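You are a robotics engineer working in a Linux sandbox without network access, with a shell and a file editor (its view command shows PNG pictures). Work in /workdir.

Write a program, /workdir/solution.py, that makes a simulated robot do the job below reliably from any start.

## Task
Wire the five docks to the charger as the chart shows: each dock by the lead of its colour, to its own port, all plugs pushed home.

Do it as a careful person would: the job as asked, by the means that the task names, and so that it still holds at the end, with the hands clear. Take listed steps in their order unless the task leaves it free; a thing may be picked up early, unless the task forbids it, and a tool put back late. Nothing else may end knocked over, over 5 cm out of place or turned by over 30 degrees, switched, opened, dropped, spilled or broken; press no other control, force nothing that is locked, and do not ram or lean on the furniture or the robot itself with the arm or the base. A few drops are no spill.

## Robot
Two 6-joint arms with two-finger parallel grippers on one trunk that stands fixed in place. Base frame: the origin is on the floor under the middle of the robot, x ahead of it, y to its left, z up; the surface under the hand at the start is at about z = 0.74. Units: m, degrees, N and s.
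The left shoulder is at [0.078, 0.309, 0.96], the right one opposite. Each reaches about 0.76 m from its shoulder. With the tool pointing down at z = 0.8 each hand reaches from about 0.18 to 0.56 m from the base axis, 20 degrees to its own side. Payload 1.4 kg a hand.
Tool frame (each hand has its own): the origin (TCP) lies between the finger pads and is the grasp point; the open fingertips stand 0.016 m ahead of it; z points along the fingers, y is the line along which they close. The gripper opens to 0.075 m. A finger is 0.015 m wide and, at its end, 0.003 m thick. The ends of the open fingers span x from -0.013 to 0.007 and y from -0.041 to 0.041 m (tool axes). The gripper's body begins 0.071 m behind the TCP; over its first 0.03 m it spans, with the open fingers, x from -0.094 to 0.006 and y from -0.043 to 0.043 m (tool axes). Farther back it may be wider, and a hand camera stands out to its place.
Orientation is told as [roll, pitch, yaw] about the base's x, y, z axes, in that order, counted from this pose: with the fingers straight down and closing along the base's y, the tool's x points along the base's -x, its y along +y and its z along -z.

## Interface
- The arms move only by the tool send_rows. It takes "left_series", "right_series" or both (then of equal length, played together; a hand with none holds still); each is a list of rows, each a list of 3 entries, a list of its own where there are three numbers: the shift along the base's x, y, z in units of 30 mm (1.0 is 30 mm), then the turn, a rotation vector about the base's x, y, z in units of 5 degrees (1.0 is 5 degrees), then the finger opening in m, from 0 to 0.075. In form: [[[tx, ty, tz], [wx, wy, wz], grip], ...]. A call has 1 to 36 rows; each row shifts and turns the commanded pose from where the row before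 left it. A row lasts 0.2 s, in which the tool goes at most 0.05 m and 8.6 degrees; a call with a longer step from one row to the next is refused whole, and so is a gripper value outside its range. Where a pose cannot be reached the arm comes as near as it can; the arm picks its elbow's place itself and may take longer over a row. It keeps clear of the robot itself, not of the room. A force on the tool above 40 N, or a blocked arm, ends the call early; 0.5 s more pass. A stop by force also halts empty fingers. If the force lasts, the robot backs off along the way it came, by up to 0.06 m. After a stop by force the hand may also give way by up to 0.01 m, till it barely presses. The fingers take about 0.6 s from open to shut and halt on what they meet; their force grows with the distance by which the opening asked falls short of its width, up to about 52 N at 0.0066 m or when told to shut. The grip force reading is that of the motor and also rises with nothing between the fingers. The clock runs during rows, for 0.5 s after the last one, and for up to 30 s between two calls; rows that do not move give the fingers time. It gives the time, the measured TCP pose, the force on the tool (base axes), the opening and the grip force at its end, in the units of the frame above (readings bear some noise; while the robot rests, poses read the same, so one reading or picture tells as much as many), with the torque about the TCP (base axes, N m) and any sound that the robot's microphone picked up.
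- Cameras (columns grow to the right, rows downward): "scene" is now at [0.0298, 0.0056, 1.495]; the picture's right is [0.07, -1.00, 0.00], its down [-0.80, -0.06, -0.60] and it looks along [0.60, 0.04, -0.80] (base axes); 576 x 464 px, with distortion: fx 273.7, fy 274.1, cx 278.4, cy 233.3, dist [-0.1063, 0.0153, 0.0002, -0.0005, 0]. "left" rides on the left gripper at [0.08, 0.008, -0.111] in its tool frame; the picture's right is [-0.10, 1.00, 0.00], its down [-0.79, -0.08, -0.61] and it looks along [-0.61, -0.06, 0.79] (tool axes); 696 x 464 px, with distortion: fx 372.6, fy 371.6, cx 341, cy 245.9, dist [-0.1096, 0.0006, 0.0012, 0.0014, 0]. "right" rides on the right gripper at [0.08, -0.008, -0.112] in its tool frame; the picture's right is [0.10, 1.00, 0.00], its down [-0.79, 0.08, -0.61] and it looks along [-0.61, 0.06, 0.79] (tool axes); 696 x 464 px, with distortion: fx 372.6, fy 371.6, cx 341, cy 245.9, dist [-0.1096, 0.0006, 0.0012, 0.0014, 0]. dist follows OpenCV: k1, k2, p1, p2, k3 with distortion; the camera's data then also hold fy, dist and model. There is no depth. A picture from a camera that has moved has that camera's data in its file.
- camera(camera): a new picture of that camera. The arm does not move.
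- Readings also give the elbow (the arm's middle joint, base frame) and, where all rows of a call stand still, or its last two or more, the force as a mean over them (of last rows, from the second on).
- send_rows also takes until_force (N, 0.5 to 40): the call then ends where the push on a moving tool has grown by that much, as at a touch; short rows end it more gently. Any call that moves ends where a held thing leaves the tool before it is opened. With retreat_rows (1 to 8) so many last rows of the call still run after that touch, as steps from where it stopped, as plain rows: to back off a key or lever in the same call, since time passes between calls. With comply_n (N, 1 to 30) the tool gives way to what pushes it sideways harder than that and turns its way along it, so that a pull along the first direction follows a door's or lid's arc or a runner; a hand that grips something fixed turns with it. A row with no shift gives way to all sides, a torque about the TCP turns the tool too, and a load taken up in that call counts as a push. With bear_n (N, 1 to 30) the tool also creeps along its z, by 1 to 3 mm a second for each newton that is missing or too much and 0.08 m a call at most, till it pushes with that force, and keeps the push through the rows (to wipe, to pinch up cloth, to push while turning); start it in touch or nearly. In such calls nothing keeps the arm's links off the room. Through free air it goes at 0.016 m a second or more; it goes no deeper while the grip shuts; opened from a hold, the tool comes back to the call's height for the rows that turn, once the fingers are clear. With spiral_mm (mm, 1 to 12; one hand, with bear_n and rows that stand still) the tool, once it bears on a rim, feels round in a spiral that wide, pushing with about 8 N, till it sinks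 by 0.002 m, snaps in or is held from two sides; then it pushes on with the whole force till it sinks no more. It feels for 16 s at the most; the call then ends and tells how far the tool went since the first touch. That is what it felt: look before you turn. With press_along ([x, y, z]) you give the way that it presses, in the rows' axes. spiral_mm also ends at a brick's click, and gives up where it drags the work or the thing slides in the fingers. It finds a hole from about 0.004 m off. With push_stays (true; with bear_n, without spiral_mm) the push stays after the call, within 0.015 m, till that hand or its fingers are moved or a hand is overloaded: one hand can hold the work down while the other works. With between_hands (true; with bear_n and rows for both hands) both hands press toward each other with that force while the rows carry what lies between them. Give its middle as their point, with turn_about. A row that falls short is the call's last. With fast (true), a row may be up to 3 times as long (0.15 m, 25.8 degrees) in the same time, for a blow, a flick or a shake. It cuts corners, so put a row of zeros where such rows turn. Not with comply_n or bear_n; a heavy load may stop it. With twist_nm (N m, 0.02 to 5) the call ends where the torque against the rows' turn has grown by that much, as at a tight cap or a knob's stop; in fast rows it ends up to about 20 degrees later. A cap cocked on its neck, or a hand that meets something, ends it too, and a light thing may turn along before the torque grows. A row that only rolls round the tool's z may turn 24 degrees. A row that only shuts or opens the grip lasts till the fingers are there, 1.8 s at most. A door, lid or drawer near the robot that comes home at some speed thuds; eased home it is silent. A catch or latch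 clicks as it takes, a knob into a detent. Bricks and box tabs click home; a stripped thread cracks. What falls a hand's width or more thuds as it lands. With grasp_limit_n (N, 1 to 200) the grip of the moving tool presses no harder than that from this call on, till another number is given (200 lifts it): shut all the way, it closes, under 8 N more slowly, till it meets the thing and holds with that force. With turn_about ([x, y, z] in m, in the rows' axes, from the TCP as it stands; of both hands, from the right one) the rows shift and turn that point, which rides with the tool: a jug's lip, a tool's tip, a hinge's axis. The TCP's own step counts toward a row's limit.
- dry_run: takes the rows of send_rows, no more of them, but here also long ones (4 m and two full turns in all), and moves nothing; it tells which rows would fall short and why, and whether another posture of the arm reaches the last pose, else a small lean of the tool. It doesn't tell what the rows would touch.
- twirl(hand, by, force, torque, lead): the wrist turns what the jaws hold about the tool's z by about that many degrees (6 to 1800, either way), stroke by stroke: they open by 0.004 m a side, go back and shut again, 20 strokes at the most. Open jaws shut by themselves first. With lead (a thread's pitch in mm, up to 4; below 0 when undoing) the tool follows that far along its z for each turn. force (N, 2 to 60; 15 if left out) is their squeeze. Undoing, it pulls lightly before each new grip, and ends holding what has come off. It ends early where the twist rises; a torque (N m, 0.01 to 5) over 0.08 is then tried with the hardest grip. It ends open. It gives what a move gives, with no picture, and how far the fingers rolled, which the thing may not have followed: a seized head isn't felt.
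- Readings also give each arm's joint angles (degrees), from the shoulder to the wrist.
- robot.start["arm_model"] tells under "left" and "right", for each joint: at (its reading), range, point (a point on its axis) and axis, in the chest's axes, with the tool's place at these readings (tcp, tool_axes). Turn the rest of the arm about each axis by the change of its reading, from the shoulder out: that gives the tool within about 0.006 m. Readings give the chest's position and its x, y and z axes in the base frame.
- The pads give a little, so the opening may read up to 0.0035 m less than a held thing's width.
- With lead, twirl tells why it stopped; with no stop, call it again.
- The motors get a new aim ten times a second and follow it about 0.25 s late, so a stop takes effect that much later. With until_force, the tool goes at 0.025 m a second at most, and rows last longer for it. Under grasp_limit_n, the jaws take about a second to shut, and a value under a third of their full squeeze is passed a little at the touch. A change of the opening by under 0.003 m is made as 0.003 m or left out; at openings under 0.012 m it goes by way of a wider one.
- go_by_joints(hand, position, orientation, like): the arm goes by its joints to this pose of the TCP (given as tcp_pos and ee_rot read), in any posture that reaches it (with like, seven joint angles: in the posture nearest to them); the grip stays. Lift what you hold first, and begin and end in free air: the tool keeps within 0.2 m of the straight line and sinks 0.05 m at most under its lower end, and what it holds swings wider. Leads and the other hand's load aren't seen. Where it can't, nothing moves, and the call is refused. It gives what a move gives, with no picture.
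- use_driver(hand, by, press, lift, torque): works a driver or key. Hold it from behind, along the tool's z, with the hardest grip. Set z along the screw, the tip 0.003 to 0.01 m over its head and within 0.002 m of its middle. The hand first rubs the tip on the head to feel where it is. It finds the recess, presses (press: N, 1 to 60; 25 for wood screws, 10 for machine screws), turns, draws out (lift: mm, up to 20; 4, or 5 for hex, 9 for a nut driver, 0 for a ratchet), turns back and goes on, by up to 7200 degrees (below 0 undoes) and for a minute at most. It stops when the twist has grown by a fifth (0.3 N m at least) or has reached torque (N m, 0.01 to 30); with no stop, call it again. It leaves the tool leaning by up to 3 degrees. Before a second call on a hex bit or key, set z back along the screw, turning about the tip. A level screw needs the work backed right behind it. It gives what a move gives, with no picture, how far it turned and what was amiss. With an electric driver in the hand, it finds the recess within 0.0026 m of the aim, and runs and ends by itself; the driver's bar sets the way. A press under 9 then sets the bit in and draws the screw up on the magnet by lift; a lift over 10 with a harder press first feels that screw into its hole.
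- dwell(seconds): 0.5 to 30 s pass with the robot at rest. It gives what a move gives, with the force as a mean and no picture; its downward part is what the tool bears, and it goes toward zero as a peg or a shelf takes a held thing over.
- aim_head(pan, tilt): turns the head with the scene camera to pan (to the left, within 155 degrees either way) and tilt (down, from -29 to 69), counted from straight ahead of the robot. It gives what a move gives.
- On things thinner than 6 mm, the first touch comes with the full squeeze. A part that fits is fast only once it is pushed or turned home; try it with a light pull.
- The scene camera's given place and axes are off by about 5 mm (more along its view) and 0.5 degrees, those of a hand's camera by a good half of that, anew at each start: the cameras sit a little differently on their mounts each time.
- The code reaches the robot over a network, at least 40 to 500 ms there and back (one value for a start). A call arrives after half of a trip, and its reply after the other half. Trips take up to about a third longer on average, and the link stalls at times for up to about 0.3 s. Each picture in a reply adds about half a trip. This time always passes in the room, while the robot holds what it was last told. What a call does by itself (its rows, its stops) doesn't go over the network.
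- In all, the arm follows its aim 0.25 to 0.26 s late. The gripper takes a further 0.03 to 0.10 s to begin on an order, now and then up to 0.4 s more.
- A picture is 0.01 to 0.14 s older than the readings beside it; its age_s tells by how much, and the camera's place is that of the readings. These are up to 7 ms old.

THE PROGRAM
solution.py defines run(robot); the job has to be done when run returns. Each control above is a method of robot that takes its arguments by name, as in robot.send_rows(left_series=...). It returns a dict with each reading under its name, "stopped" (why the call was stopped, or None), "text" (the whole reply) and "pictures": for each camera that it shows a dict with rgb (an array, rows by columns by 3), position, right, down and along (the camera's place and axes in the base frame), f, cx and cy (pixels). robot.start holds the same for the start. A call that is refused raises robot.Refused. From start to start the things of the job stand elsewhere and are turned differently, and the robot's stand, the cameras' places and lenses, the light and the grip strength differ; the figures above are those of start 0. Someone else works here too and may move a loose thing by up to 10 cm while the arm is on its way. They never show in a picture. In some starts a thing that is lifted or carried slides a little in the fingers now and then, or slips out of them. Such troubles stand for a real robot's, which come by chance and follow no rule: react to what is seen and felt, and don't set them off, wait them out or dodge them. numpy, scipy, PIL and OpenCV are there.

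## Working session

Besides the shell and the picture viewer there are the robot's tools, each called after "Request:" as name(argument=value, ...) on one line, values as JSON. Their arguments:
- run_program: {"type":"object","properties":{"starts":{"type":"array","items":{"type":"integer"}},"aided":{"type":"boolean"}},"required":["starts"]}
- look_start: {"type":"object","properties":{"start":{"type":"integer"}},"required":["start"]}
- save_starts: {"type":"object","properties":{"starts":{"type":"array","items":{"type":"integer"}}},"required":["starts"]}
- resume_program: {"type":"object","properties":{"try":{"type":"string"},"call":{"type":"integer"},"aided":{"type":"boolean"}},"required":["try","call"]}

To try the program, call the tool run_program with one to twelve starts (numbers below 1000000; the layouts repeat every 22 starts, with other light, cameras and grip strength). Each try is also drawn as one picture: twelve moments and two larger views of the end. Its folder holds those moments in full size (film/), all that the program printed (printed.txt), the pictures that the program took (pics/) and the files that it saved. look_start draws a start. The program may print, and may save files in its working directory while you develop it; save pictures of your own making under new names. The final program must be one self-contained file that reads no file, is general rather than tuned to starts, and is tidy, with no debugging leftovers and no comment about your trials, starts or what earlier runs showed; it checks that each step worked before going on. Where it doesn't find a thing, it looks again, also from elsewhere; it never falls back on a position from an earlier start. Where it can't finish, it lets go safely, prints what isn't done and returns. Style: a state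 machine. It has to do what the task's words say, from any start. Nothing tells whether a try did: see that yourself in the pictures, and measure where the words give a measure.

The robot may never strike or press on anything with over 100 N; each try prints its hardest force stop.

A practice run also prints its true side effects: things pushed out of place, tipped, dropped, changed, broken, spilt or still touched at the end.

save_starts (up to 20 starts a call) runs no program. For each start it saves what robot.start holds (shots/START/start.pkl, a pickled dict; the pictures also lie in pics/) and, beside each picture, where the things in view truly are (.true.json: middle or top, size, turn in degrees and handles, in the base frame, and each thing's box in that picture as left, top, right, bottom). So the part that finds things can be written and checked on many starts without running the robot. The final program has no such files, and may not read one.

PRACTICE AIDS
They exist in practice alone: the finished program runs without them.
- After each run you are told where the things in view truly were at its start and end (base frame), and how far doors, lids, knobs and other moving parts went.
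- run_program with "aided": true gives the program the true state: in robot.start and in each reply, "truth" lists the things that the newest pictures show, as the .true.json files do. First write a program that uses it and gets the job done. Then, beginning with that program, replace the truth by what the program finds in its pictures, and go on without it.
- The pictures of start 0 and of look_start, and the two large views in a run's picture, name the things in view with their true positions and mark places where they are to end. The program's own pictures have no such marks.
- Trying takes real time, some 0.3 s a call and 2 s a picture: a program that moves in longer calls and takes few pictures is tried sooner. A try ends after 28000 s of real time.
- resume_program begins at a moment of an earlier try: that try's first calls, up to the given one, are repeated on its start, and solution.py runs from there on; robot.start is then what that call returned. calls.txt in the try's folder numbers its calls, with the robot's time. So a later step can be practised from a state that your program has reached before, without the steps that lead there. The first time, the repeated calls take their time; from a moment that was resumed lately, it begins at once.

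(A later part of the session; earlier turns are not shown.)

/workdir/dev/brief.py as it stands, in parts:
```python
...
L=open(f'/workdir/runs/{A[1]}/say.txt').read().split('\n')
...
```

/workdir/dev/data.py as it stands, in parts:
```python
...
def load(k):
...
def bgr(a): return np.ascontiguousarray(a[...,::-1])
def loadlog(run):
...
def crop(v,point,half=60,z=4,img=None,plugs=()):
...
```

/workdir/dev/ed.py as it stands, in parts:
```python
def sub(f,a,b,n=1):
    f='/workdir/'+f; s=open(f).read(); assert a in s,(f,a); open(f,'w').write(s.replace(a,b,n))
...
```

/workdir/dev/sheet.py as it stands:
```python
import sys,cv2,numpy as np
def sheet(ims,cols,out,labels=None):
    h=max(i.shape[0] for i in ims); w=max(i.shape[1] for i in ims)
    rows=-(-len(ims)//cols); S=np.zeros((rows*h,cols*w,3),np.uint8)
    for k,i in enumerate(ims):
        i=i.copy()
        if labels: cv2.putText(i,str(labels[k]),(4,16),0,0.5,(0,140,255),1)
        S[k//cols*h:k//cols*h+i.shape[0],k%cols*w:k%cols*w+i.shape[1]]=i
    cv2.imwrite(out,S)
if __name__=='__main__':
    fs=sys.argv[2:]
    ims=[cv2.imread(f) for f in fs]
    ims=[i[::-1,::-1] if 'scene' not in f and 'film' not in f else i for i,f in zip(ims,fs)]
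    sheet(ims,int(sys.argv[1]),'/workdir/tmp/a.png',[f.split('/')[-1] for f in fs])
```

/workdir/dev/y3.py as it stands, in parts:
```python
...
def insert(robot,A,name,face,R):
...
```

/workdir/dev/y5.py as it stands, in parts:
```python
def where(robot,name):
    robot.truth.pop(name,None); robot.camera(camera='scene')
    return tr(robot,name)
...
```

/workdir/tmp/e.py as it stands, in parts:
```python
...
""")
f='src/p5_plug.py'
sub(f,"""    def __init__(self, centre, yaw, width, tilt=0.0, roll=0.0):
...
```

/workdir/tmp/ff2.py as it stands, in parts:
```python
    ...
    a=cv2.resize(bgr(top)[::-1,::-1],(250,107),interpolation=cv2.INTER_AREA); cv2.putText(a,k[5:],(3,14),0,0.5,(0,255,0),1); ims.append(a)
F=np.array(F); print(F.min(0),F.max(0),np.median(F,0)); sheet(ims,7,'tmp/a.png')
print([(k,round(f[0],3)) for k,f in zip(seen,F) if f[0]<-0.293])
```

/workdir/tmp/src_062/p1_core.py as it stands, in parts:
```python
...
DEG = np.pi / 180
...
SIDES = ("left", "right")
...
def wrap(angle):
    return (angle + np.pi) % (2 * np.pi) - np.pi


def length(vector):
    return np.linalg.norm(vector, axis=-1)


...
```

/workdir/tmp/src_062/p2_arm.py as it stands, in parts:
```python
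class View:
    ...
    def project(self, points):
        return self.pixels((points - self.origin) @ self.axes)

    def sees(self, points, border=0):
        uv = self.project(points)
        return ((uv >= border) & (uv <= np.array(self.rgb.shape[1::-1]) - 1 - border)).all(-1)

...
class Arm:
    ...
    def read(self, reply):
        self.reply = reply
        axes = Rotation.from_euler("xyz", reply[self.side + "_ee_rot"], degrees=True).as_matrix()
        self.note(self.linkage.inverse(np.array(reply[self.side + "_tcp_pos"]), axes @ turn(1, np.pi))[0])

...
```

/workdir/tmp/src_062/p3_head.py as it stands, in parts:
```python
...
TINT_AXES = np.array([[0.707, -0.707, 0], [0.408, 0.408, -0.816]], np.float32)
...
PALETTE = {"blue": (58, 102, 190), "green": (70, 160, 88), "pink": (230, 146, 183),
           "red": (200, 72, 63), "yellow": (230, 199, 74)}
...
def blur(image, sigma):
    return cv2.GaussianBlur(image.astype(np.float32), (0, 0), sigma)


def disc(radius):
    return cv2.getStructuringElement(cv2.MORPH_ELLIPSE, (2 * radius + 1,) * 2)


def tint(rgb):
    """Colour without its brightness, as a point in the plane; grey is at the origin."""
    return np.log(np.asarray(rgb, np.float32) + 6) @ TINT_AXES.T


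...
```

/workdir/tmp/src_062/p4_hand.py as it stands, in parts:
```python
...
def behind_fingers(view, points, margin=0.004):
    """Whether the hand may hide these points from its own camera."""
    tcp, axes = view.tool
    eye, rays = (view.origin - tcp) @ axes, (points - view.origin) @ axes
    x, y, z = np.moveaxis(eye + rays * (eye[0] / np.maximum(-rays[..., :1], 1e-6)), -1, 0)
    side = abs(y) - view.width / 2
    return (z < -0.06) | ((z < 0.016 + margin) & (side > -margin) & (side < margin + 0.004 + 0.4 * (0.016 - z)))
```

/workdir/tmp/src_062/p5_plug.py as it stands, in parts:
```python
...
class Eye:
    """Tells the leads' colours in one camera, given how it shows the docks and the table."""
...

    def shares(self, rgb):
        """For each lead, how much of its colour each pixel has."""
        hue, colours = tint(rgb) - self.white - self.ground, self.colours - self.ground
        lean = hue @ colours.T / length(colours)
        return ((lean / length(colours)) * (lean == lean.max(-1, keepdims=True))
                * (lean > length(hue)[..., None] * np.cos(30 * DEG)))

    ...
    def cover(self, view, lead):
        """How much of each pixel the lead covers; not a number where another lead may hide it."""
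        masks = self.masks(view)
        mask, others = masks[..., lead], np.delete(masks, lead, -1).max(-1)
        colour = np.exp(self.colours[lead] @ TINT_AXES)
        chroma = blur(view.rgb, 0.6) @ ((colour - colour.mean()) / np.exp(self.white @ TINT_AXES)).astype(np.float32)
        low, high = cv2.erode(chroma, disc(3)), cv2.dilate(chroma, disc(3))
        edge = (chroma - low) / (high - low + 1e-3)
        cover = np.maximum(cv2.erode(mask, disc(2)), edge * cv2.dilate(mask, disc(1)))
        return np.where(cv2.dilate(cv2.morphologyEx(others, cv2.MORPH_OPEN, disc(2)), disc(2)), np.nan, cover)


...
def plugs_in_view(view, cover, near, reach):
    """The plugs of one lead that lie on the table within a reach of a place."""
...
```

```bash
cd /workdir && python3 dev/brief.py 067_start464 270 1120 2>&1 | cut -c1-220 | head -150; cat dev/data.py
```

```text
 align#272 [-0.1 0.8] push *snap
Pf #282 at [0.484 0.245] yaw 118 w 16.4 FLANKED PINNED
Pf #284 at [0.484 0.244] yaw 119 w 16.4 FLANKED PINNED grip left 0 flip stage [0.495 0.27] 60 low 0.03 0.016
Pf #296 at [0.494 0.276] yaw 66 w 16.8 FLANKED PINNED
Pf #298 at [0.494 0.276] yaw 66 w 16.7 FLANKED PINNED grip left 0 stage [0.42 0.27] 45 low 0.01 0.016
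Pf #310 at [0.419 0.27] yaw 51 w 12.7 PINNED
Pf #312 at [0.418 0.27] yaw 50 w 12.7 PINNED grip left 15 stage [0.42 0.21] 15 tip-1 low 0.03 0.0161
Pf #324 notseen near [0.42 0.21] true [0.4, 0.233, 0.75] notseen near [0.42 0.21] true [0.4, 0.233, 0.75] search#328 notseen near [0.43 -0.4] true [0.4, 0.233, 0.75] notseen near [0.43 -0.2] true [0.4, 0.233, 0.75] notse
Pf #338 notseen near [0.4 0.22] true [0.4, 0.233, 0.75] at [0.389 0.217] yaw 47 w 12.8 ttilt -5 h21 COVERED FLANKED PINNED
Pf #342 notseen near [0.39 0.22] true [0.4, 0.233, 0.75] at [0.388 0.216] yaw -122 w 11.8 ttilt -5 h21 COVERED FLANKED PINNED tug#346 piece [0.358 0.145] left 0 to [0.345 0.06]
Pf #358 notseen near [0.37 0.16] true [0.371, 0.157, 0.748] notseen near [0.37 0.16] true [0.371, 0.157, 0.748] notseen near [0.37 0.16] true [0.371, 0.157, 0.748] at [0.379 0.156] yaw 65 w 17.6 h17 COVERED FLANKED PINNE
Pf #367 notseen near [0.38 0.16] true [0.371, 0.157, 0.748] at [0.374 0.157] yaw 68 w 15.5 h17 COVERED FLANKED PINNED tug#372 piece [0.347 0.088] left 0 to [0.375 0] land [1.6 -0.5 2.7] fixed
Bf #385 at [0.399 0.503] yaw 87 w 15.5 grip left 15 stage [0.42 0.66] 45 tow low 0.01 0.0158
Pf #399 notseen near [0.4 0.23] true [0.4, 0.233, 0.749] notseen near [0.4 0.23] true [0.4, 0.233, 0.749] search#403 notseen near [0.43 -0.4] true [0.4, 0.233, 0.749] notseen near [0.43 -0.2] true [0.4, 0.233, 0.749] not
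Pf #430 at [0.375 0.155] yaw 63 w 14.4 h17 COVERED FLANKED PINNED
Pf #432 notseen near [0.38 0.15] true [0.373, 0.156, 0.749] notseen near [0.38 0.15] true [0.373, 0.156, 0.749] at [0.378 0.155] yaw 62 w 17.2 h17 COVERED FLANKED tug#439 piece [0.336 0.07] right 0 to [0.375 -0.03] land 
Bf #454 at [0.395 0.494] yaw 87 w 15.4 grip left 15 stage [0.42 0.66] 45 tow low 0.01 0.0161
Pf #468 at [0.391 0.234] yaw 69 w 17.1 COVERED FLANKED
Pf #470 at [0.391 0.234] yaw 69 w 17.1 COVERED FLANKED tug#472 piece [0.37 0.163] left 0 to [0.39 0.06] land [1.3 -0.4 1.8] fixed
Pf #485 at [0.401 0.137] yaw 67 w 17.1 COVERED FLANKED
Pf #487 at [0.4 0.137] yaw 66 w 17.2 COVERED FLANKED tug#489 piece [0.372 0.073] left 0 to [0.345 0]
Bf #501 at [0.41 0.514] yaw 88 w 15.5 grip left 0 stage [0.405 0.63] 45 tow low 0.01 0.0161
Pf #515 at [0.369 0.183] yaw 42 w 13.8 COVERED FLANKED PINNED
Pf #517 at [0.369 0.183] yaw 42 w 13.4 COVERED FLANKED PINNED tug#519 piece [0.327 0.126] left 0 to [0.36 0.03] land [-0.2 0.1 2.4] fixed
Pf #532 at [0.369 0.1] yaw 81 w 17.0 COVERED FLANKED
Pf #534 at [0.369 0.099] yaw 82 w 16.9 COVERED FLANKED tug#536 piece [0.353 0.031] right 0 to [0.375 -0.06] land [-2.9 2.3 2.1] fixed
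Pf #550 at [0.382 0.01] yaw 67 w 17.3 COVERED FLANKED
Pf #552 at [0.382 0.009] yaw 67 w 17.2 COVERED FLANKED tug#554 piece [0.351 -0.058] right 0 to [0.375 -0.15]
Pf #567 at [0.363 -0.078] yaw 86 w 14.0 h17 FLANKED grip left 0 flip stage [0.42 0.15] 45 tip-1 !! SETBACK something is in the fingers' way at Pf low 0.05 0.0289 recover#575
Pf #578 at [0.362 -0.078] yaw 86 w 13.8 h17 FLANKED tug#580 piece [0.362 -0.145] right 0 to [0.345 -0.24]
Pf #592 at [0.305 -0.183] yaw 117 w 16.1 grip left 15 flip stage [0.375 0.12] 45 tip-1 land [-1.3 1.8 3.2] fixed low 0.03 0.0161
Pf #606 notseen near [0.37 0.12] true [0.388, 0.119, 0.753] at [0.395 0.118] yaw 59 w 15.0 ttilt 3 h20 FLANKED grip left 43 !! SETBACK Pf does not lie where it was seen low 0.06 0.0291 recover#613
Bs #616 at [0.383 -0.106] yaw -85 w 12.3 grip left 43 low 0.05 0.012 align#626 [-5.2 -1] [0.6 -0.7] push *snap
Bf #641 at [0.373 0.396] yaw 62 w 16.1 FLANKED grip left 0 stage [0.345 0.54] 75 low 0.01 0.0161
Bf #653 at [0.344 0.538] yaw 68 w 16.1 grip left 43 land [-2.2 -0.3 -0.1] fixed low 0.04 0.016 align#665 [2.7 -1.2] [0.2 0.8] push *snap
Gs #678 at [0.366 0.219] yaw -75 w 12.0 grip left 43 low 0.05 0.012 align#688 [0.4 1.9] [0.1 -0.2] push *snap
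Gf #701 at [0.374 0.701] yaw 41 w 16.4 grip left 43 low 0.03 0.016 align#712 [1.7 3.7] [0.2 0.4] push *snap
Pf #725 notseen near [0.38 0.12] true [0.386, 0.123, 0.748] notseen near [0.38 0.12] true [0.386, 0.123, 0.748] notseen near [0.38 0.12] true [0.386, 0.123, 0.748] notseen near [0.38 0.12] true [0.386, 0.123, 0.748] sear
Pf #749 notseen near [0.37 0.02] true [0.368, 0.028, 0.748] notseen near [0.37 0.02] true [0.368, 0.028, 0.748] notseen near [0.37 0.02] true [0.368, 0.028, 0.748] notseen near [0.37 0.02] true [0.368, 0.028, 0.748] sear
Pf #785 notseen near [0.36 -0.06] true [0.359, -0.06, 0.748] notseen near [0.36 -0.06] true [0.359, -0.06, 0.748] notseen near [0.36 -0.06] true [0.359, -0.06, 0.748] notseen near [0.36 -0.06] true [0.359, -0.06, 0.748] 
Pf #799 notseen near [0.36 -0.06] true [0.359, -0.06, 0.748] notseen near [0.36 -0.06] true [0.359, -0.06, 0.748] at [0.361 -0.062] yaw 75 w 13.9 h17 grip left 0 flip stage [0.42 0.06] 30 tip-1 land [-3.6 0.7 0.5] fixed 
Pf #817 notseen near [0.42 0.06] true [0.43, 0.064, 0.748] notseen near [0.42 0.06] true [0.43, 0.064, 0.748] notseen near [0.42 0.06] true [0.43, 0.064, 0.748] notseen near [0.42 0.06] true [0.43, 0.064, 0.748] search#8
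Pf #833 notseen near [0.43 0.06] true [0.43, 0.064, 0.748] notseen near [0.43 0.06] true [0.43, 0.064, 0.748] notseen near [0.43 0.06] true [0.43, 0.064, 0.748] notseen near [0.43 0.06] true [0.43, 0.064, 0.748] search#8
Pf #856 notseen near [0.4 -0.03] true [0.404, -0.023, 0.748] notseen near [0.4 -0.03] true [0.404, -0.023, 0.748] notseen near [0.4 -0.03] true [0.404, -0.023, 0.748] notseen near [0.4 -0.03] true [0.404, -0.023, 0.748] 
Pf #891 at [0.355 -0.107] yaw 98 w 16.8 grip right 28 stage [0.435 0.12] 30 low 0.27 0.0161
Pf #903 notseen near [0.43 0.12] true [0.448, 0.111, 0.748] notseen near [0.43 0.12] true [0.448, 0.111, 0.748] notseen near [0.43 0.12] true [0.448, 0.111, 0.748] notseen near [0.43 0.12] true [0.448, 0.111, 0.748] sear
Pf #939 notseen near [0.39 0.05] true [0.398, 0.056, 0.748] notseen near [0.39 0.05] true [0.398, 0.056, 0.748] notseen near [0.39 0.05] true [0.398, 0.056, 0.748] notseen near [0.39 0.05] true [0.398, 0.056, 0.748] sear
Pf #974 notseen near [0.36 -0.03] true [0.367, -0.019, 0.748] notseen near [0.36 -0.03] true [0.367, -0.019, 0.748] notseen near [0.36 -0.03] true [0.367, -0.019, 0.748] notseen near [0.36 -0.03] true [0.367, -0.019, 0.7
Pf #1010 at [0.338 -0.102] yaw 101 w 16.8 grip right 0 flip stage [0.345 -0.09] -90 low 0.03 0.0161
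Pf #1022 notseen near [0.34 -0.09] true [0.318, -0.038, 0.749] notseen near [0.34 -0.09] true [0.318, -0.038, 0.749] notseen near [0.34 -0.09] true [0.318, -0.038, 0.749] notseen near [0.34 -0.09] true [0.318, -0.038, 0.
import pickle,sys,glob,os
for f in sorted(glob.glob('/workdir/src/p*.py')): exec(compile(open(f).read(),f,'exec'))
sys.path.insert(0,'/workdir/dev')
from sheet import sheet
np.set_printoptions(precision=4,suppress=True,linewidth=200)
LAY=pickle.load(open('/workdir/tmp/lay.pkl','rb'))
STARTS=[1,2,3,4,6,8,9,10,13,17]
class Fake:
    def __init__(s,start): s.start=start
def load(k):
    D=pickle.load(open(f'/workdir/runs/024_start{k}/data.pkl','rb')); out=dict(scene=[],left=[],right=[],d=D['d'],start=D['start'])
    out['arms']={s:Arm(Fake(D['start']),s) for s in SIDES}
    for s,tag,p in D['log']:
        p['rgb']=cv2.imdecode(p['rgb'],1)
        if s=='scene': v=View(p)
        else:
            v=View.__new__(View); v.__dict__.update(p); out['arms'][s].place(v)
        v.tag=tag; out[s].append(v)
    return out
def bgr(a): return np.ascontiguousarray(a[...,::-1])
def loadlog(run):
    D=pickle.load(open(f'/workdir/runs/{run}/log.pkl','rb'))
    D['arms']={s:Arm(Fake(D['start']),s) for s in SIDES}
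    for s in SIDES: D['arms'][s].model=D['models'][s]
    D['eye']={}
    for k,e in D.get('eyes',{}).items():
        D['eye'][k]=Eye.__new__(Eye); D['eye'][k].__dict__.update(e)
    def mk(d):
        p=Plug.__new__(Plug); p.thick=THICK; p.__dict__.update(d); return p
    for r in D['log']:
        v=View.__new__(View); v.__dict__.update(r['view']); v.rgb=cv2.imdecode(v.rgb,1); r['side']=v.arm; v.arm=D['arms'].get(v.arm); r.setdefault('held',r.get('what')=='hold'); r['view']=v
        for k in('guess','plug'):
            if k in r: r[k]=mk(r[k])
    return D
def crop(v,point,half=60,z=4,img=None,plugs=()):
    img=v.rgb if img is None else img
    c=v.project(point).round().astype(int)
    M=np.array([[z,0,-z*(c[0]-half)],[0,z,-z*(c[1]-half)]],float)
    out=cv2.warpAffine(img,M,(2*half*z,2*half*z),flags=cv2.INTER_CUBIC)
    out=bgr(out) if out.ndim==3 else cv2.cvtColor((out.clip(0,1)*255).astype(np.uint8),cv2.COLOR_GRAY2BGR)
    for p,col in plugs:
        for part in (SIGNS*np.array([BODY,p.width,THICK])/2,BOOT):
            uv=(v.project(p.centre+part@p.axes.T)-c+half)*z
            cv2.polylines(out,[cv2.convexHull(uv.round().astype(np.int32))],True,col,1)
    return out
```

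```bash
cd /workdir && cat dev/brief.py | head -40; cat > tmp/v464.py <<'E'
import sys; sys.path.insert(0,'/workdir/dev')
from data import *
D=loadlog('067_start464')
ims=[]
want=[326,340,727,729,731,787,805,819,905,1024]
for r in D['log']:
    if r['what']=='top' and r['lead']==2 and r['kind']=='flat' and any(abs(r['n']-w)<=0 for w in want):
        v=r['view']; t=np.array(r['truth']['centre']); eye=D['eye'][r['side']]
        if not v.sees(t,10): continue
        cov=eye.cover(v,2)
        a=crop(v,t,50,3); b=crop(v,t,50,3,img=np.nan_to_num(cov,nan=0.4))
        cv2.putText(a,str(r['n'])+r['side'],(4,16),0,0.6,(0,0,255),2)
        ims.append(np.vstack([a,b]))
print(len(ims))
cv2.imwrite('tmp/a.png',sheet(ims,5))
E
python3 tmp/v464.py
```

```text
import sys,re
# brief.py run [from_call] [to_call] [-v]
V='-v' in sys.argv; A=[a for a in sys.argv if a!='-v']
L=open(f'/workdir/runs/{A[1]}/say.txt').read().split('\n')
lo=int(A[2]) if len(A)>2 else 0; hi=int(A[3]) if len(A)>3 else 1e9
n=0; out=''
for l in L:
    m=re.match(r'-- (\w+) #(\d+) t=\d+ ?(\w*)',l)
    if m: n=int(m[2])
    if not lo<=n<=hi: continue
    l=re.sub(r"the (\w+) lead's (\w)\w+ plug",lambda m:m[1][0].upper()+{'d':'s','c':'f'}[m[2]],l)
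    l=re.sub(r' +',' ',l).replace('[ ','[').replace(' ]',']').replace('. ',' ').replace('.]',']')
    l=re.sub(r'stopped in row (\d+) \((\w)\w+ hand\): ',r'r\1 \2 ',l); l=re.sub(r' \(the readings.*|; the commanded.*','',l).replace('HEARD ','*').replace('the force on the tool passed its limit at ','')
    if m:
        if m[1]=='locate': out+=f'\n{m[3]} #{n}'
        elif V or m[1] in('search','tug','inspect','finish','recover','align','reseat'): out+=f' {m[1]}#{n}'
        elif m[1]=='push': out+=' push'
    elif V: out+=' '+l
    elif l.startswith(' hold #'): pass
    elif l.startswith(' land') and 'fixed' not in l: pass
    elif l.startswith(' miss'): out+=' '+re.search(r'miss (\[.*?\])',l)[1]
    elif l.startswith(' low'): out+=' '+re.sub(r' at .*width','',l)
    else: out+=' '+re.sub(r' \|err.*ttilt 0| \|err.*(?= ttilt)','',l)
print(re.sub(' +',' ',out))
6Traceback (most recent call last):
  File "/workdir/tmp/v464.py", line 15, in <module>
    cv2.imwrite('tmp/a.png',sheet(ims,5))
                            ~~~~~^^^^^^^
TypeError: sheet() missing 1 required positional argument: 'out'
```

View /workdir/tmp/a.png

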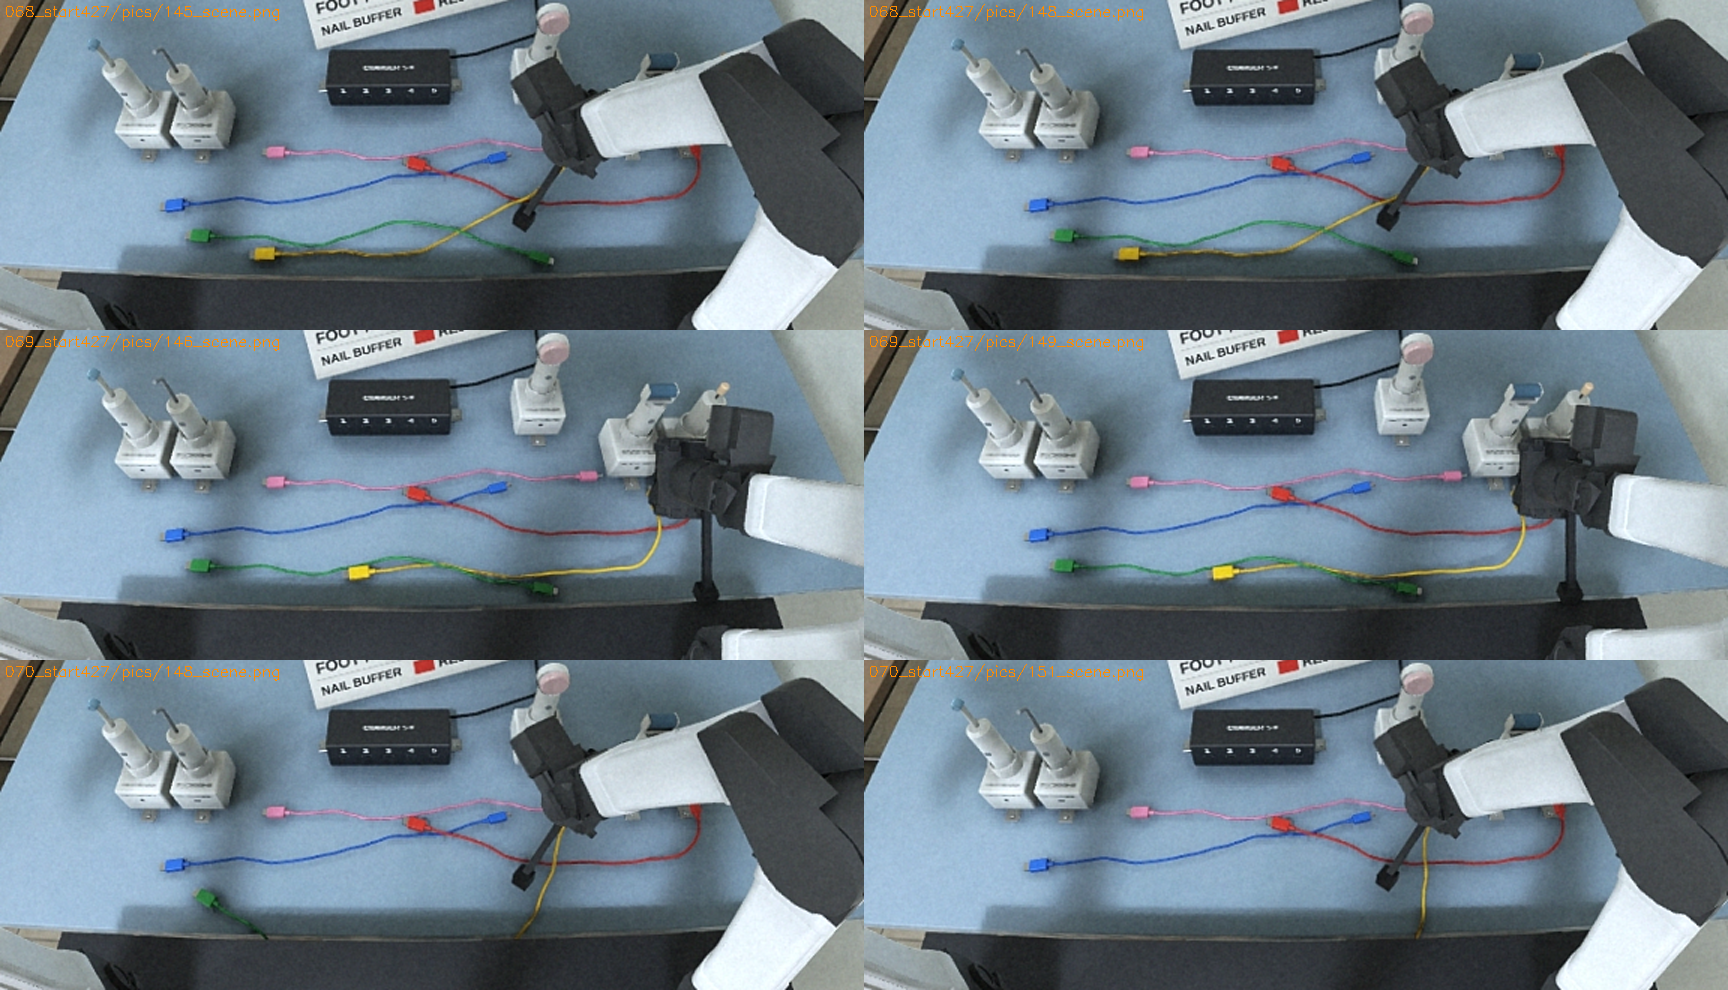

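```bash
cd /workdir && cat dev/sheet.py; python3 - <<'E'
import re
s=open('/workdir/dev/brief.py').read()
s=s.replace("print(re.sub(' +',' ',out))","out=re.sub(' +',' ',out)\nout=re.sub(r'(?: notseen near \\[[^]]*\\] true (\\[[^]]*\\]|None))+',lambda m:' notseen x%d true %s'%(m[0].count('notseen'),m[1]),out)\nL=out.split('\\n')\nprint('\\n'.join(L[:60]+(['... %d more'%(len(L)-61),L[-1]] if len(L)>61 else L[60:])))")
open('/workdir/dev/brief.py','w').write(s)
E
sed -i "s/cv2.imwrite('tmp\/a.png',sheet(ims,5))/sheet(ims,6,'tmp\/a.png')/" tmp/v464.py; python3 tmp/v464.py
```

```text
import sys,cv2,numpy as np
def sheet(ims,cols,out,labels=None):
    h=max(i.shape[0] for i in ims); w=max(i.shape[1] for i in ims)
    rows=-(-len(ims)//cols); S=np.zeros((rows*h,cols*w,3),np.uint8)
    for k,i in enumerate(ims):
        i=i.copy()
        if labels: cv2.putText(i,str(labels[k]),(4,16),0,0.5,(0,140,255),1)
        S[k//cols*h:k//cols*h+i.shape[0],k%cols*w:k%cols*w+i.shape[1]]=i
    cv2.imwrite(out,S)
if __name__=='__main__':
    fs=sys.argv[2:]
    ims=[cv2.imread(f) for f in fs]
    ims=[i[::-1,::-1] if 'scene' not in f and 'film' not in f else i for i,f in zip(ims,fs)]
    sheet(ims,int(sys.argv[1]),'/workdir/tmp/a.png',[f.split('/')[-1] for f in fs])
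6
```

View /workdir/tmp/a.png

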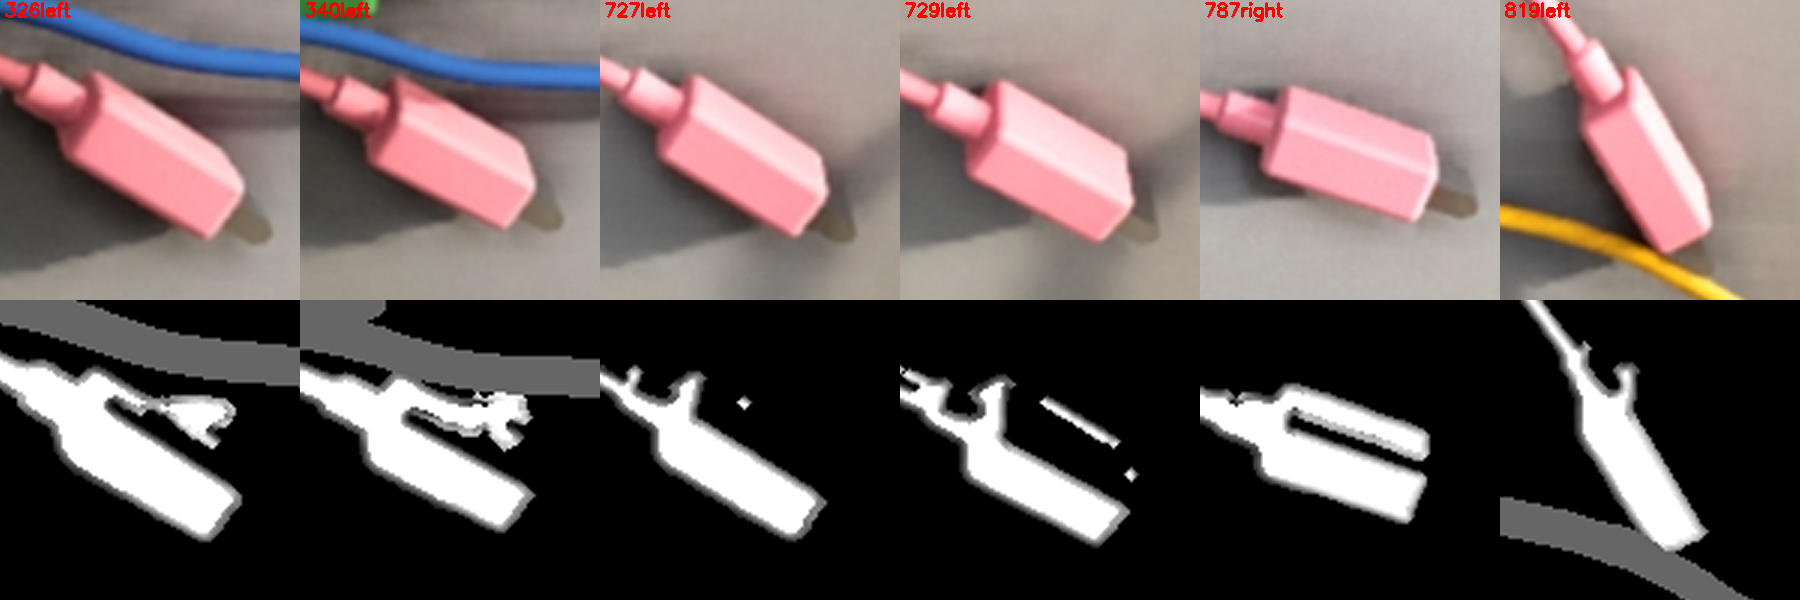

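```bash
cd /workdir && cat > tmp/v464b.py <<'E'
import sys; sys.path.insert(0,'/workdir/dev')
from data import *
D=loadlog('067_start464')
for s in SIDES: print(s,D['eye'][s].white,D['eye'][s].ground)
print(Eye.colours)
for r in D['log']:
    if r['what']=='top' and r['n'] in (727,787,819):
        v=r['view']; t=np.array(r['truth']['centre']); eye=D['eye'][r['side']]
        c=v.project(t).round().astype(int)
        print(r['n'])
        for dy in range(-28,26,4):
            p=v.rgb[c[1]+dy,c[0]]; h=tint(p)-eye.white-eye.ground
            print(dy,p,h.round(2),eye.shares(p[None].astype(np.float32))[0].round(2))
E
python3 tmp/v464b.py
```

```text
left [0.0806 0.1568] [-0.0555 -0.1054]
right [0.0872 0.1407] [-0.0648 -0.1104]
[[-0.3699 -0.6998]
 [-0.5523  0.1453]
 [ 0.311   0.0017]
 [ 0.6866  0.4963]
 [ 0.0996  0.8253]]
727
-28 [173 149 146] [0.08 0.02] [-0.   -0.    0.21  0.    0.  ]
-24 [169 144 141] [0.08 0.03] [-0.   -0.    0.23  0.    0.  ]
-20 [150 125 122] [0.1  0.04] [-0.   -0.    0.28  0.    0.  ]
-16 [144 113 111] [0.14 0.06] [-0.   -0.    0.39  0.    0.  ]
-12 [255 204 209] [0.13 0.02] [-0.   -0.    0.34  0.    0.  ]
-8 [255 213 217] [0.1  0.01] [-0.   -0.    0.25  0.    0.  ]
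-4 [255 221 224] [ 0.07 -0.01] [-0.   -0.    0.18  0.    0.  ]
0 [255 202 207] [0.14 0.02] [-0.   -0.    0.36  0.    0.  ]
4 [253 160 170] [0.29 0.08] [-0.   -0.    0.79  0.    0.  ]
8 [255 160 171] [0.29 0.08] [-0.  -0.   0.8  0.   0. ]
12 [254 159 170] [0.3  0.08] [-0.  -0.   0.8  0.   0. ]
16 [255 160 170] [0.29 0.09] [-0.  -0.   0.8  0.   0. ]
20 [186 101 109] [0.39 0.13] [-0.   -0.    1.07  0.    0.  ]
24 [66 54 50] [0.1  0.08] [-0.   -0.    0.    0.14  0.  ]
787
-28 [175 160 158] [0.04 0.01] [-0.   -0.    0.11  0.    0.  ]
-24 [168 151 149] [0.05 0.02] [-0.   -0.    0.14  0.    0.  ]
-20 [154 139 138] [0.05 0.02] [-0.   -0.    0.13  0.    0.  ]
-16 [149 118 119] [0.14 0.05] [-0.   -0.    0.37  0.    0.  ]
-12 [255 185 196] [0.2  0.05] [-0.   -0.    0.52  0.    0.  ]
-8 [253 186 197] [0.19 0.05] [-0.  -0.   0.5  0.   0. ]
-4 [255 204 215] [0.13 0.02] [-0.   -0.    0.33  0.    0.  ]
0 [252 188 200] [0.18 0.04] [-0.   -0.    0.46  0.    0.  ]
4 [255 175 191] [0.24 0.05] [-0.   -0.    0.61  0.    0.  ]
8 [255 177 191] [0.23 0.05] [-0.  -0.   0.6  0.   0. ]
12 [254 175 189] [0.23 0.06] [-0.   -0.    0.61  0.    0.  ]
16 [232 146 157] [0.29 0.1 ] [-0.   -0.    0.79  0.    0.  ]
20 [151 136 128] [0.05 0.06] [-0.   -0.    0.    0.08  0.  ]
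24 [157 148 140] [0.02 0.04] [-0.    0.    0.    0.    0.04]
819
-28 [173 147 143] [0.09 0.03] [-0.   -0.    0.24  0.    0.  ]
-24 [171 143 139] [0.1  0.04] [-0.   -0.    0.27  0.    0.  ]
-20 [205 167 167] [0.12 0.03] [-0.   -0.    0.31  0.    0.  ]
-16 [255 242 242] [ 0.01 -0.03] [ 0. -0.  0. -0. -0.]
-12 [254 245 246] [-0.   -0.04] [ 0.05 -0.   -0.   -0.   -0.  ]
-8 [255 245 247] [ 0.   -0.04] [ 0. -0. -0. -0. -0.]
-4 [255 213 218] [0.1 0. ] [-0.   -0.    0.25  0.    0.  ]
0 [249 172 181] [0.23 0.06] [-0.   -0.    0.62  0.    0.  ]
4 [254 168 178] [0.26 0.07] [-0.  -0.   0.7  0.   0. ]
8 [255 168 177] [0.26 0.07] [-0.   -0.    0.71  0.    0.  ]
12 [254 164 174] [0.28 0.08] [-0.   -0.    0.75  0.    0.  ]
16 [254 164 175] [0.28 0.07] [-0.   -0.    0.74  0.    0.  ]
20 [255 165 175] [0.27 0.07] [-0.   -0.    0.74  0.    0.  ]
24 [255 156 168] [0.31 0.08] [-0.   -0.    0.85  0.    0.  ]
```

```bash
cd /workdir && cat > tmp/burn.py <<'E'
import sys; sys.path.insert(0,'/workdir/dev')
from data import *
runs=sorted(os.path.basename(os.path.dirname(f)) for f in glob.glob('runs/0[4-6]*/log.pkl'))
print(len(runs))
res=[]
for run in runs:
    try: D=pickle.load(open(f'runs/{run}/log.pkl','rb'))
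    except Exception as e: continue
    if 'eyes' not in D or len(D['log'])<40: continue
    rs=[r for r in D['log'] if r['what']!='head']
    rs=rs[::max(1,len(rs)//25)]
    worst=(0,None); tot=0
    for r in rs:
        rgb=cv2.imdecode(r['view']['rgb'],1); eye=Eye.__new__(Eye); eye.__dict__.update(D['eyes'][r['view']['arm']])
        b=blur(rgb,0.6); R,G,B=np.moveaxis(b,-1,0)
        burnt=((R>248)&(G<R-6)&(B>G-1)).astype(np.uint8)
        if burnt.sum()<10: continue
        m=(eye.shares(b)[...,2]>0.42).astype(np.uint8)
        m=cv2.morphologyEx(m,cv2.MORPH_OPEN,disc(1))
        new=cv2.morphologyEx(burnt,cv2.MORPH_OPEN,disc(1))&(1-m); tot+=new.sum()
        far=new&(1-cv2.dilate(m,disc(14)))
        if far.sum()>worst[0]: worst=(int(far.sum()),r['n'])
    print(run,[D['eyes'][s]['white'].round(2) for s in SIDES],tot,worst,flush=True) if tot else None
E
time python3 tmp/burn.py 2>&1 | sed 's/array//g; s/, dtype=float32//g' | tail -50
```

```text
75
041_start19 [([0.05, 0.14]), ([0.05, 0.14])] 4168 (14, 79)
052_start224 [([-0.04, -0.01]), ([0.02, 0.05])] 253 (0, None)
052_start227 [([0.03, 0.07]), ([0.04, 0.09])] 32 (0, None)
052_start236 [([-0.01, -0.  ]), ([0.01, 0.03])] 36 (36, 565)
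054_start227 [([0.03, 0.07]), ([0.04, 0.09])] 137 (0, None)
060_start252 [([0.01, 0.02]), ([0.01, 0.02])] 347 (89, 76)
060_start255 [([0.04, 0.07]), ([0.03, 0.06])] 2 (0, None)
067_start103 [([-0.02, -0.04]), ([ 0.01, -0.02])] 239 (124, 238)
067_start125 [([0.06, 0.09]), ([0.03, 0.04])] 31 (0, None)
067_start419 [([0.05, 0.11]), ([0.11, 0.19])] 5862 (399, 171)
067_start427 [([-0.06, -0.06]), ([0.  , 0.03])] 45 (0, None)
067_start464 [([0.08, 0.16]), ([0.09, 0.14])] 17509 (48, 374)
067_start477 [([0.07, 0.13]), ([0.07, 0.13])] 4 (0, None)
067_start498 [([0.02, 0.03]), ([0.02, 0.01])] 8 (8, 183)
real	0m38.245s
user	0m34.863s
sys	0m2.355s
```

```bash
cd /workdir && cat > tmp/burn2.py <<'E'
import sys; sys.path.insert(0,'/workdir/dev')
from data import *
ims=[]
for run,n in [('067_start419',171),('067_start103',238),('060_start252',76),('067_start464',374),('052_start236',565),('041_start19',79)]:
    D=loadlog(run)
    r=[r for r in D['log'] if r['n']==n and r['what']!='head'][0]
    rgb=r['view'].rgb; eye=D['eye'][r['side']]
    b=blur(rgb,0.6); R,G,B=np.moveaxis(b,-1,0)
    burnt=((R>248)&(G<R-6)&(B>G-1)).astype(np.uint8)
    m=(eye.shares(b)[...,2]>0.42).astype(np.uint8)
    new=cv2.morphologyEx(burnt,cv2.MORPH_OPEN,disc(1))&(1-m)
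    im=bgr(rgb).copy(); im[new>0]=(0,0,0)
    ims.append(cv2.resize(im,None,fx=.8,fy=.8,interpolation=cv2.INTER_AREA))
sheet(ims,3,'tmp/a.png')
E
python3 tmp/burn2.py
```

```text
(no output)
```

View /workdir/tmp/a.png

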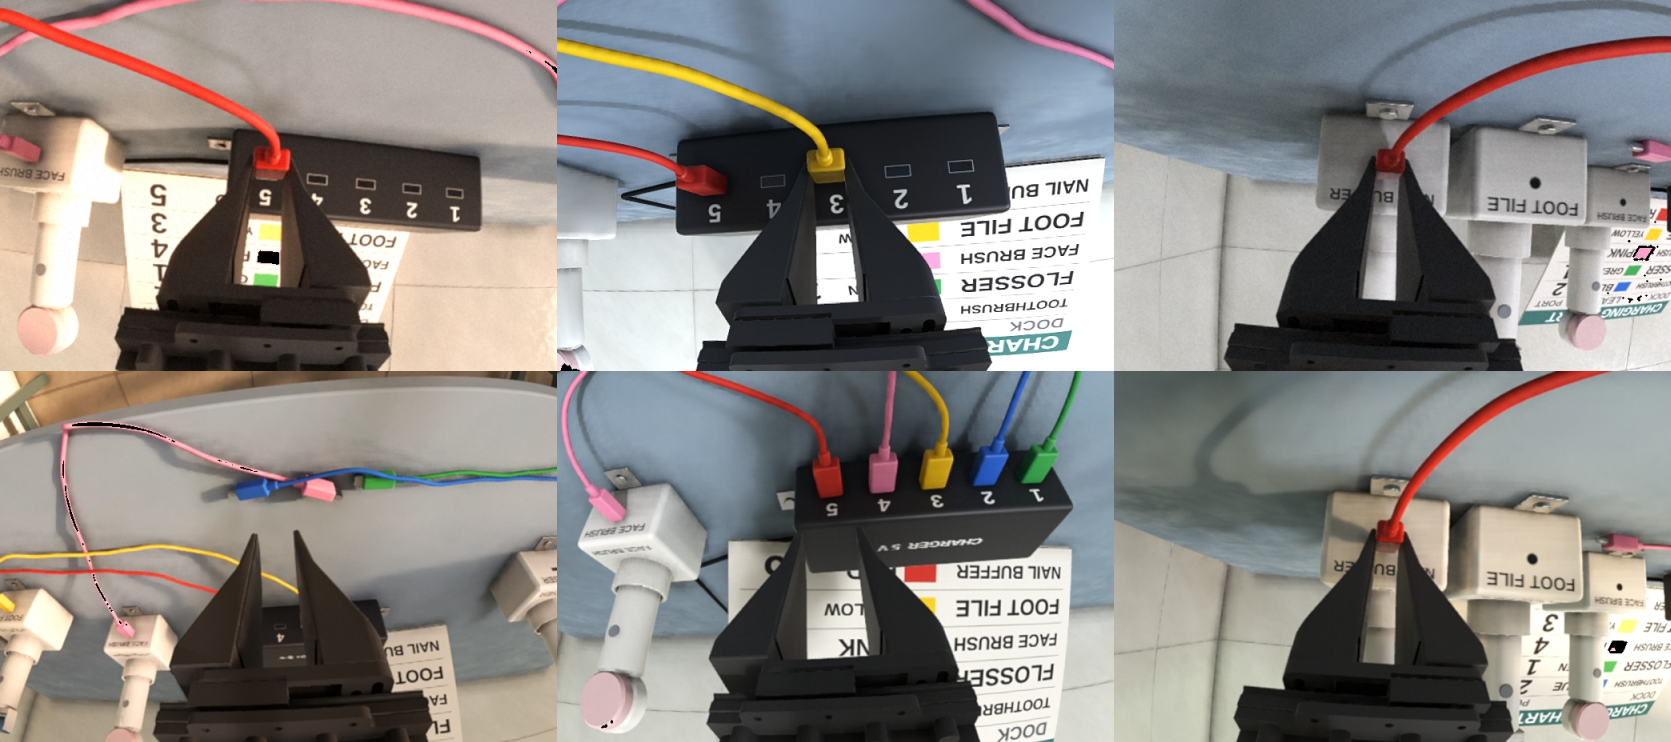

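```bash
cd /workdir && cp -r src tmp/src_067 && python3 - <<'E'
import sys; sys.path.insert(0,'dev')
from ed import *
f='src/p5_plug.py'
sub(f,'''    def shares(self, rgb):
        """For each lead, how much of its colour each pixel has."""
        hue, colours = tint(rgb) - self.white - self.ground, self.colours - self.ground
''','''    def restored(self, rgb):
        """Sunlight burns pink out to nearly white; gives such pixels their colour back."""
        red, green, blue = np.moveaxis(rgb, -1, 0)
        burnt = (red > 248) & (green > 180) & (green < np.minimum(red - 6.0, blue + 1.0))
        return np.where(burnt[..., None], np.float32(PALETTE["pink"] * np.exp(self.white @ TINT_AXES)), rgb)

    def shares(self, rgb):
        """For each lead, how much of its colour each pixel has."""
        hue, colours = tint(self.restored(rgb)) - self.white - self.ground, self.colours - self.ground
''')
sub(f,'''        chroma = blur(view.rgb, 0.6) @ ((colour - colour.mean()) / np.exp(self.white @ TINT_AXES)).astype(np.float32)
''','''        weights = (colour - colour.mean()) / np.exp(self.white @ TINT_AXES)
        chroma = self.restored(blur(view.rgb, 0.6)) @ weights.astype(np.float32)
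''')
E
python3 tmp/v464.py; cat > tmp/v464c.py <<'E'
import sys; sys.path.insert(0,'/workdir/dev')
from data import *
for run in sys.argv[1:]:
  D=loadlog(run); out=[]
  for r in D['log']:
    if r['what']=='top' and r['lead']==2 and r['truth']:
        v=r['view']; t=np.array(r['truth']['centre']); eye=D['eye'][r['side']]
        if not v.sees(t,10) or length(t-r['near'])>r['reach'] or behind_fingers(v,t): continue
        P=[p for p in plugs_in_view(v,eye.cover(v,2),r['near'],r['reach']) if length(p.centre-t)<0.03]
        h=np.ptp(r['truth']['foot_top_z'])*1e3
        s='%d h%.0f '%(r['n'],h)+('old %.1f '%(r['plug'].width*1e3) if 'plug' in r else 'old - ')
        s+=('new %.1f e%.0f y%.0f'%(P[0].width*1e3,length((P[0].centre-t)[:2])*1e3,wrap(P[0].yaw-(r['truth']['yaw']+90)*DEG)/DEG) if P else 'new -')
        out.append(s)
  print(run,' | '.join(out))
E
python3 tmp/v464c.py 067_start464 067_start419 041_start19
```

```text
6
067_start464 97 h11 old 12.6 new 12.5 e1 y0 | 112 h17 old 12.4 new 12.4 e2 y-4 | 284 h11 old 16.4 new 16.4 e1 y-1 | 286 h11 old 16.4 new 16.4 e2 y-0 | 298 h11 old 16.8 new 16.8 e1 y0 | 300 h11 old 16.7 new 16.7 e2 y-0 | 312 h11 old 12.7 new 16.5 e2 y-0 | 314 h11 old 12.7 new 16.6 e1 y-0 | 326 h21 old - new 13.0 e2 y-88 | 328 h21 old - new 14.4 e3 y-87 | 338 h21 old 13.3 new 13.3 e5 y-88 | 340 h21 old - new 14.3 e2 y-86 | 342 h21 old 12.8 new 14.6 e4 y-87 | 344 h21 old - new 14.3 e2 y-87 | 346 h21 old 11.8 new 14.5 e5 y-87 | 348 h21 old - new 14.9 e3 y-87 | 360 h17 old - new 14.6 e2 y104 | 362 h17 old - new 15.6 e4 y105 | 365 h17 old - new 16.4 e6 y101 | 367 h17 old 17.6 new 16.8 e9 y98 | 370 h17 old - new 14.5 e2 y104 | 372 h17 old 15.5 new 15.5 e3 y104 | 374 h17 old - new 15.3 e4 y105 | 401 h18 old - new 13.2 e2 y86 | 403 h18 old - new 14.4 e4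 y85 | 413 h18 old - new 14.3 e3 y83 | 415 h18 old - new 18.7 e5 y84 | 419 h18 old - new 13.8 e3 y83 | 432 h17 old 14.4 new 14.4 e3 y86 | 434 h17 old - new 14.3 e3 y86 | 436 h17 old - new 16.3 e4 y87 | 439 h17 old 17.2 new 17.0 e6 y84 | 442 h17 old - new 15.3 e4 y85 | 470 h11 old 17.1 new 17.0 e1 y-1 | 472 h11 old 17.1 new 17.1 e1 y-1 | 474 h11 old - new 18.8 e22 y152 | 487 h11 old 17.1 new 17.1 e0 y-0 | 489 h11 old 17.2 new 16.7 e0 y-1 | 491 h11 old - new 16.6 e1 y0 | 517 h11 old 13.8 new 17.1 e1 y1 | 519 h11 old 13.4 new 17.2 e1 y1 | 521 h11 old - new 16.9 e0 y0 | 534 h11 old 17.0 new 17.0 e1 y1 | 536 h11 old 16.9 new 16.9 e1 y0 | 538 h11 old - new 16.2 e2 y0 | 552 h11 old 17.3 new 16.9 e2 y-0 | 554 h11 old 17.2 new 17.0 e2 y-0 | 557 h11 old - new 15.6 e1 y-1 | 569 h17 old 14.0 new 14.0 e3 y174 | 580 h17 old 13.8 new 13.7 e3 y174 | 582 h17 old - new 15.1 e4 y173 | 594 h11 old 16.1 new 16.1 e4 y180 | 608 h20 old - new 12.9 e5 y145 | 610 h20 old 15.0 new 14.7 e8 y144 | 727 h17 old - new 12.7 e3 y121 | 729 h17 old - new 14.2 e4 y121 | 732 h17 old - new 14.8 e6 y119 | 734 h17 old - new 13.0 e5 y121 | 737 h17 old - new 13.7 e3 y121 | 751 h17 old - new 13.7 e3 y169 | 753 h17 old - new 15.1 e6 y168 | 756 h17 old - new 12.9 e2 y168 | 758 h17 old - new 13.9 e4 y168 | 765 h17 old - new 15.1 e6 y167 | 767 h17 old - new 17.5 e5 y167 | 774 h17 old - new 13.4 e5 y167 | 787 h17 old - new 13.2 e2 y-179 | 789 h17 old - new 15.0 e3 y-180 | 792 h17 old - new 14.1 e3 y-179 | 794 h17 old - new 16.0 e6 y-180 | 799 h17 old 13.5 new 13.3 e6 y179 | 801 h17 old - new 13.1 e1 y-179 | 803 h17 old - new 14.2 e3 y-180 | 806 h17 old 13.9 new 13.9 e3 y-179 | 819 h17 old - new 11.9 e4 y173 | 821 h17 old - new 12.1 e6 y172 | 824 h17 old - new 10.2 e6 y171 | 826 h17 old - new 13.1 e7 y173 | 833 h17 old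 10.0 new 11.4 e9 y172 | 835 h17 old - new 12.2 e4 y173 | 837 h17 old - new 12.7 e6 y173 | 840 h17 old - new 11.8 e5 y172 | 842 h17 old - new 13.0 e7 y173 | 845 h17 old - new 12.4 e3 y173 | 858 h17 old - new 12.6 e4 y176 | 860 h17 old - new 13.8 e6 y176 | 863 h17 old - new - | 865 h17 old - new - | 869 h17 old - new 11.5 e8 y176 | 872 h17 old - new 15.7 e7 y177 | 881 h17 old - new - | 893 h11 old 16.8 new 16.8 e1 y-179 | 906 h17 old - new 14.9 e2 y169 | 908 h17 old - new - | 911 h17 old - new 11.3 e6 y163 | 913 h17 old - new - | 920 h17 old - new 12.2 e8 y164 | 922 h17 old - new 19.6 e1 y174 | 928 h17 old - new 13.7 e1 y167 | 941 h17 old - new 12.6 e4 y167 | 943 h17 old - new 14.0 e5 y167 | 946 h17 old - new - | 948 h17 old - new 13.0 e2 y167 | 955 h17 old - new 13.1 e7 y166 | 957 h17 old - new 18.8 e3 y168 | 963 h17 old - new 13.4 e3 y167 | 976 h17 old - new 12.7 e2 y179 | 978 h17 old - new 13.8 e4 y178 | 981 h17 old - new 13.0 e3 y179 | 983 h17 old - new 14.9 e6 y179 | 988 h17 old - new 10.8 e6 y177 | 991 h17 old - new 15.4 e6 y179 | 1000 h17 old - new 13.0 e4 y179 | 1012 h11 old 16.8 new 16.9 e1 y-179 | 1025 h18 old - new 17.1 e1 y-179 | 1027 h18 old - new 16.4 e6 y-179 | 1030 h18 old - new 16.3 e1 y-179 | 1032 h18 old - new - | 1048 h18 old - new 17.0 e3 y-180
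067_start419 95 h11 old 12.5 new 12.5 e1 y1 | 308 h11 old 16.7 new 16.9 e2 y-1
041_start19 94 h11 old 12.2 new 12.2 e1 y-1 | 267 h11 old 16.2 new 16.2 e0 y-1 | 280 h12 old 17.1 new 17.1 e1 y2
```

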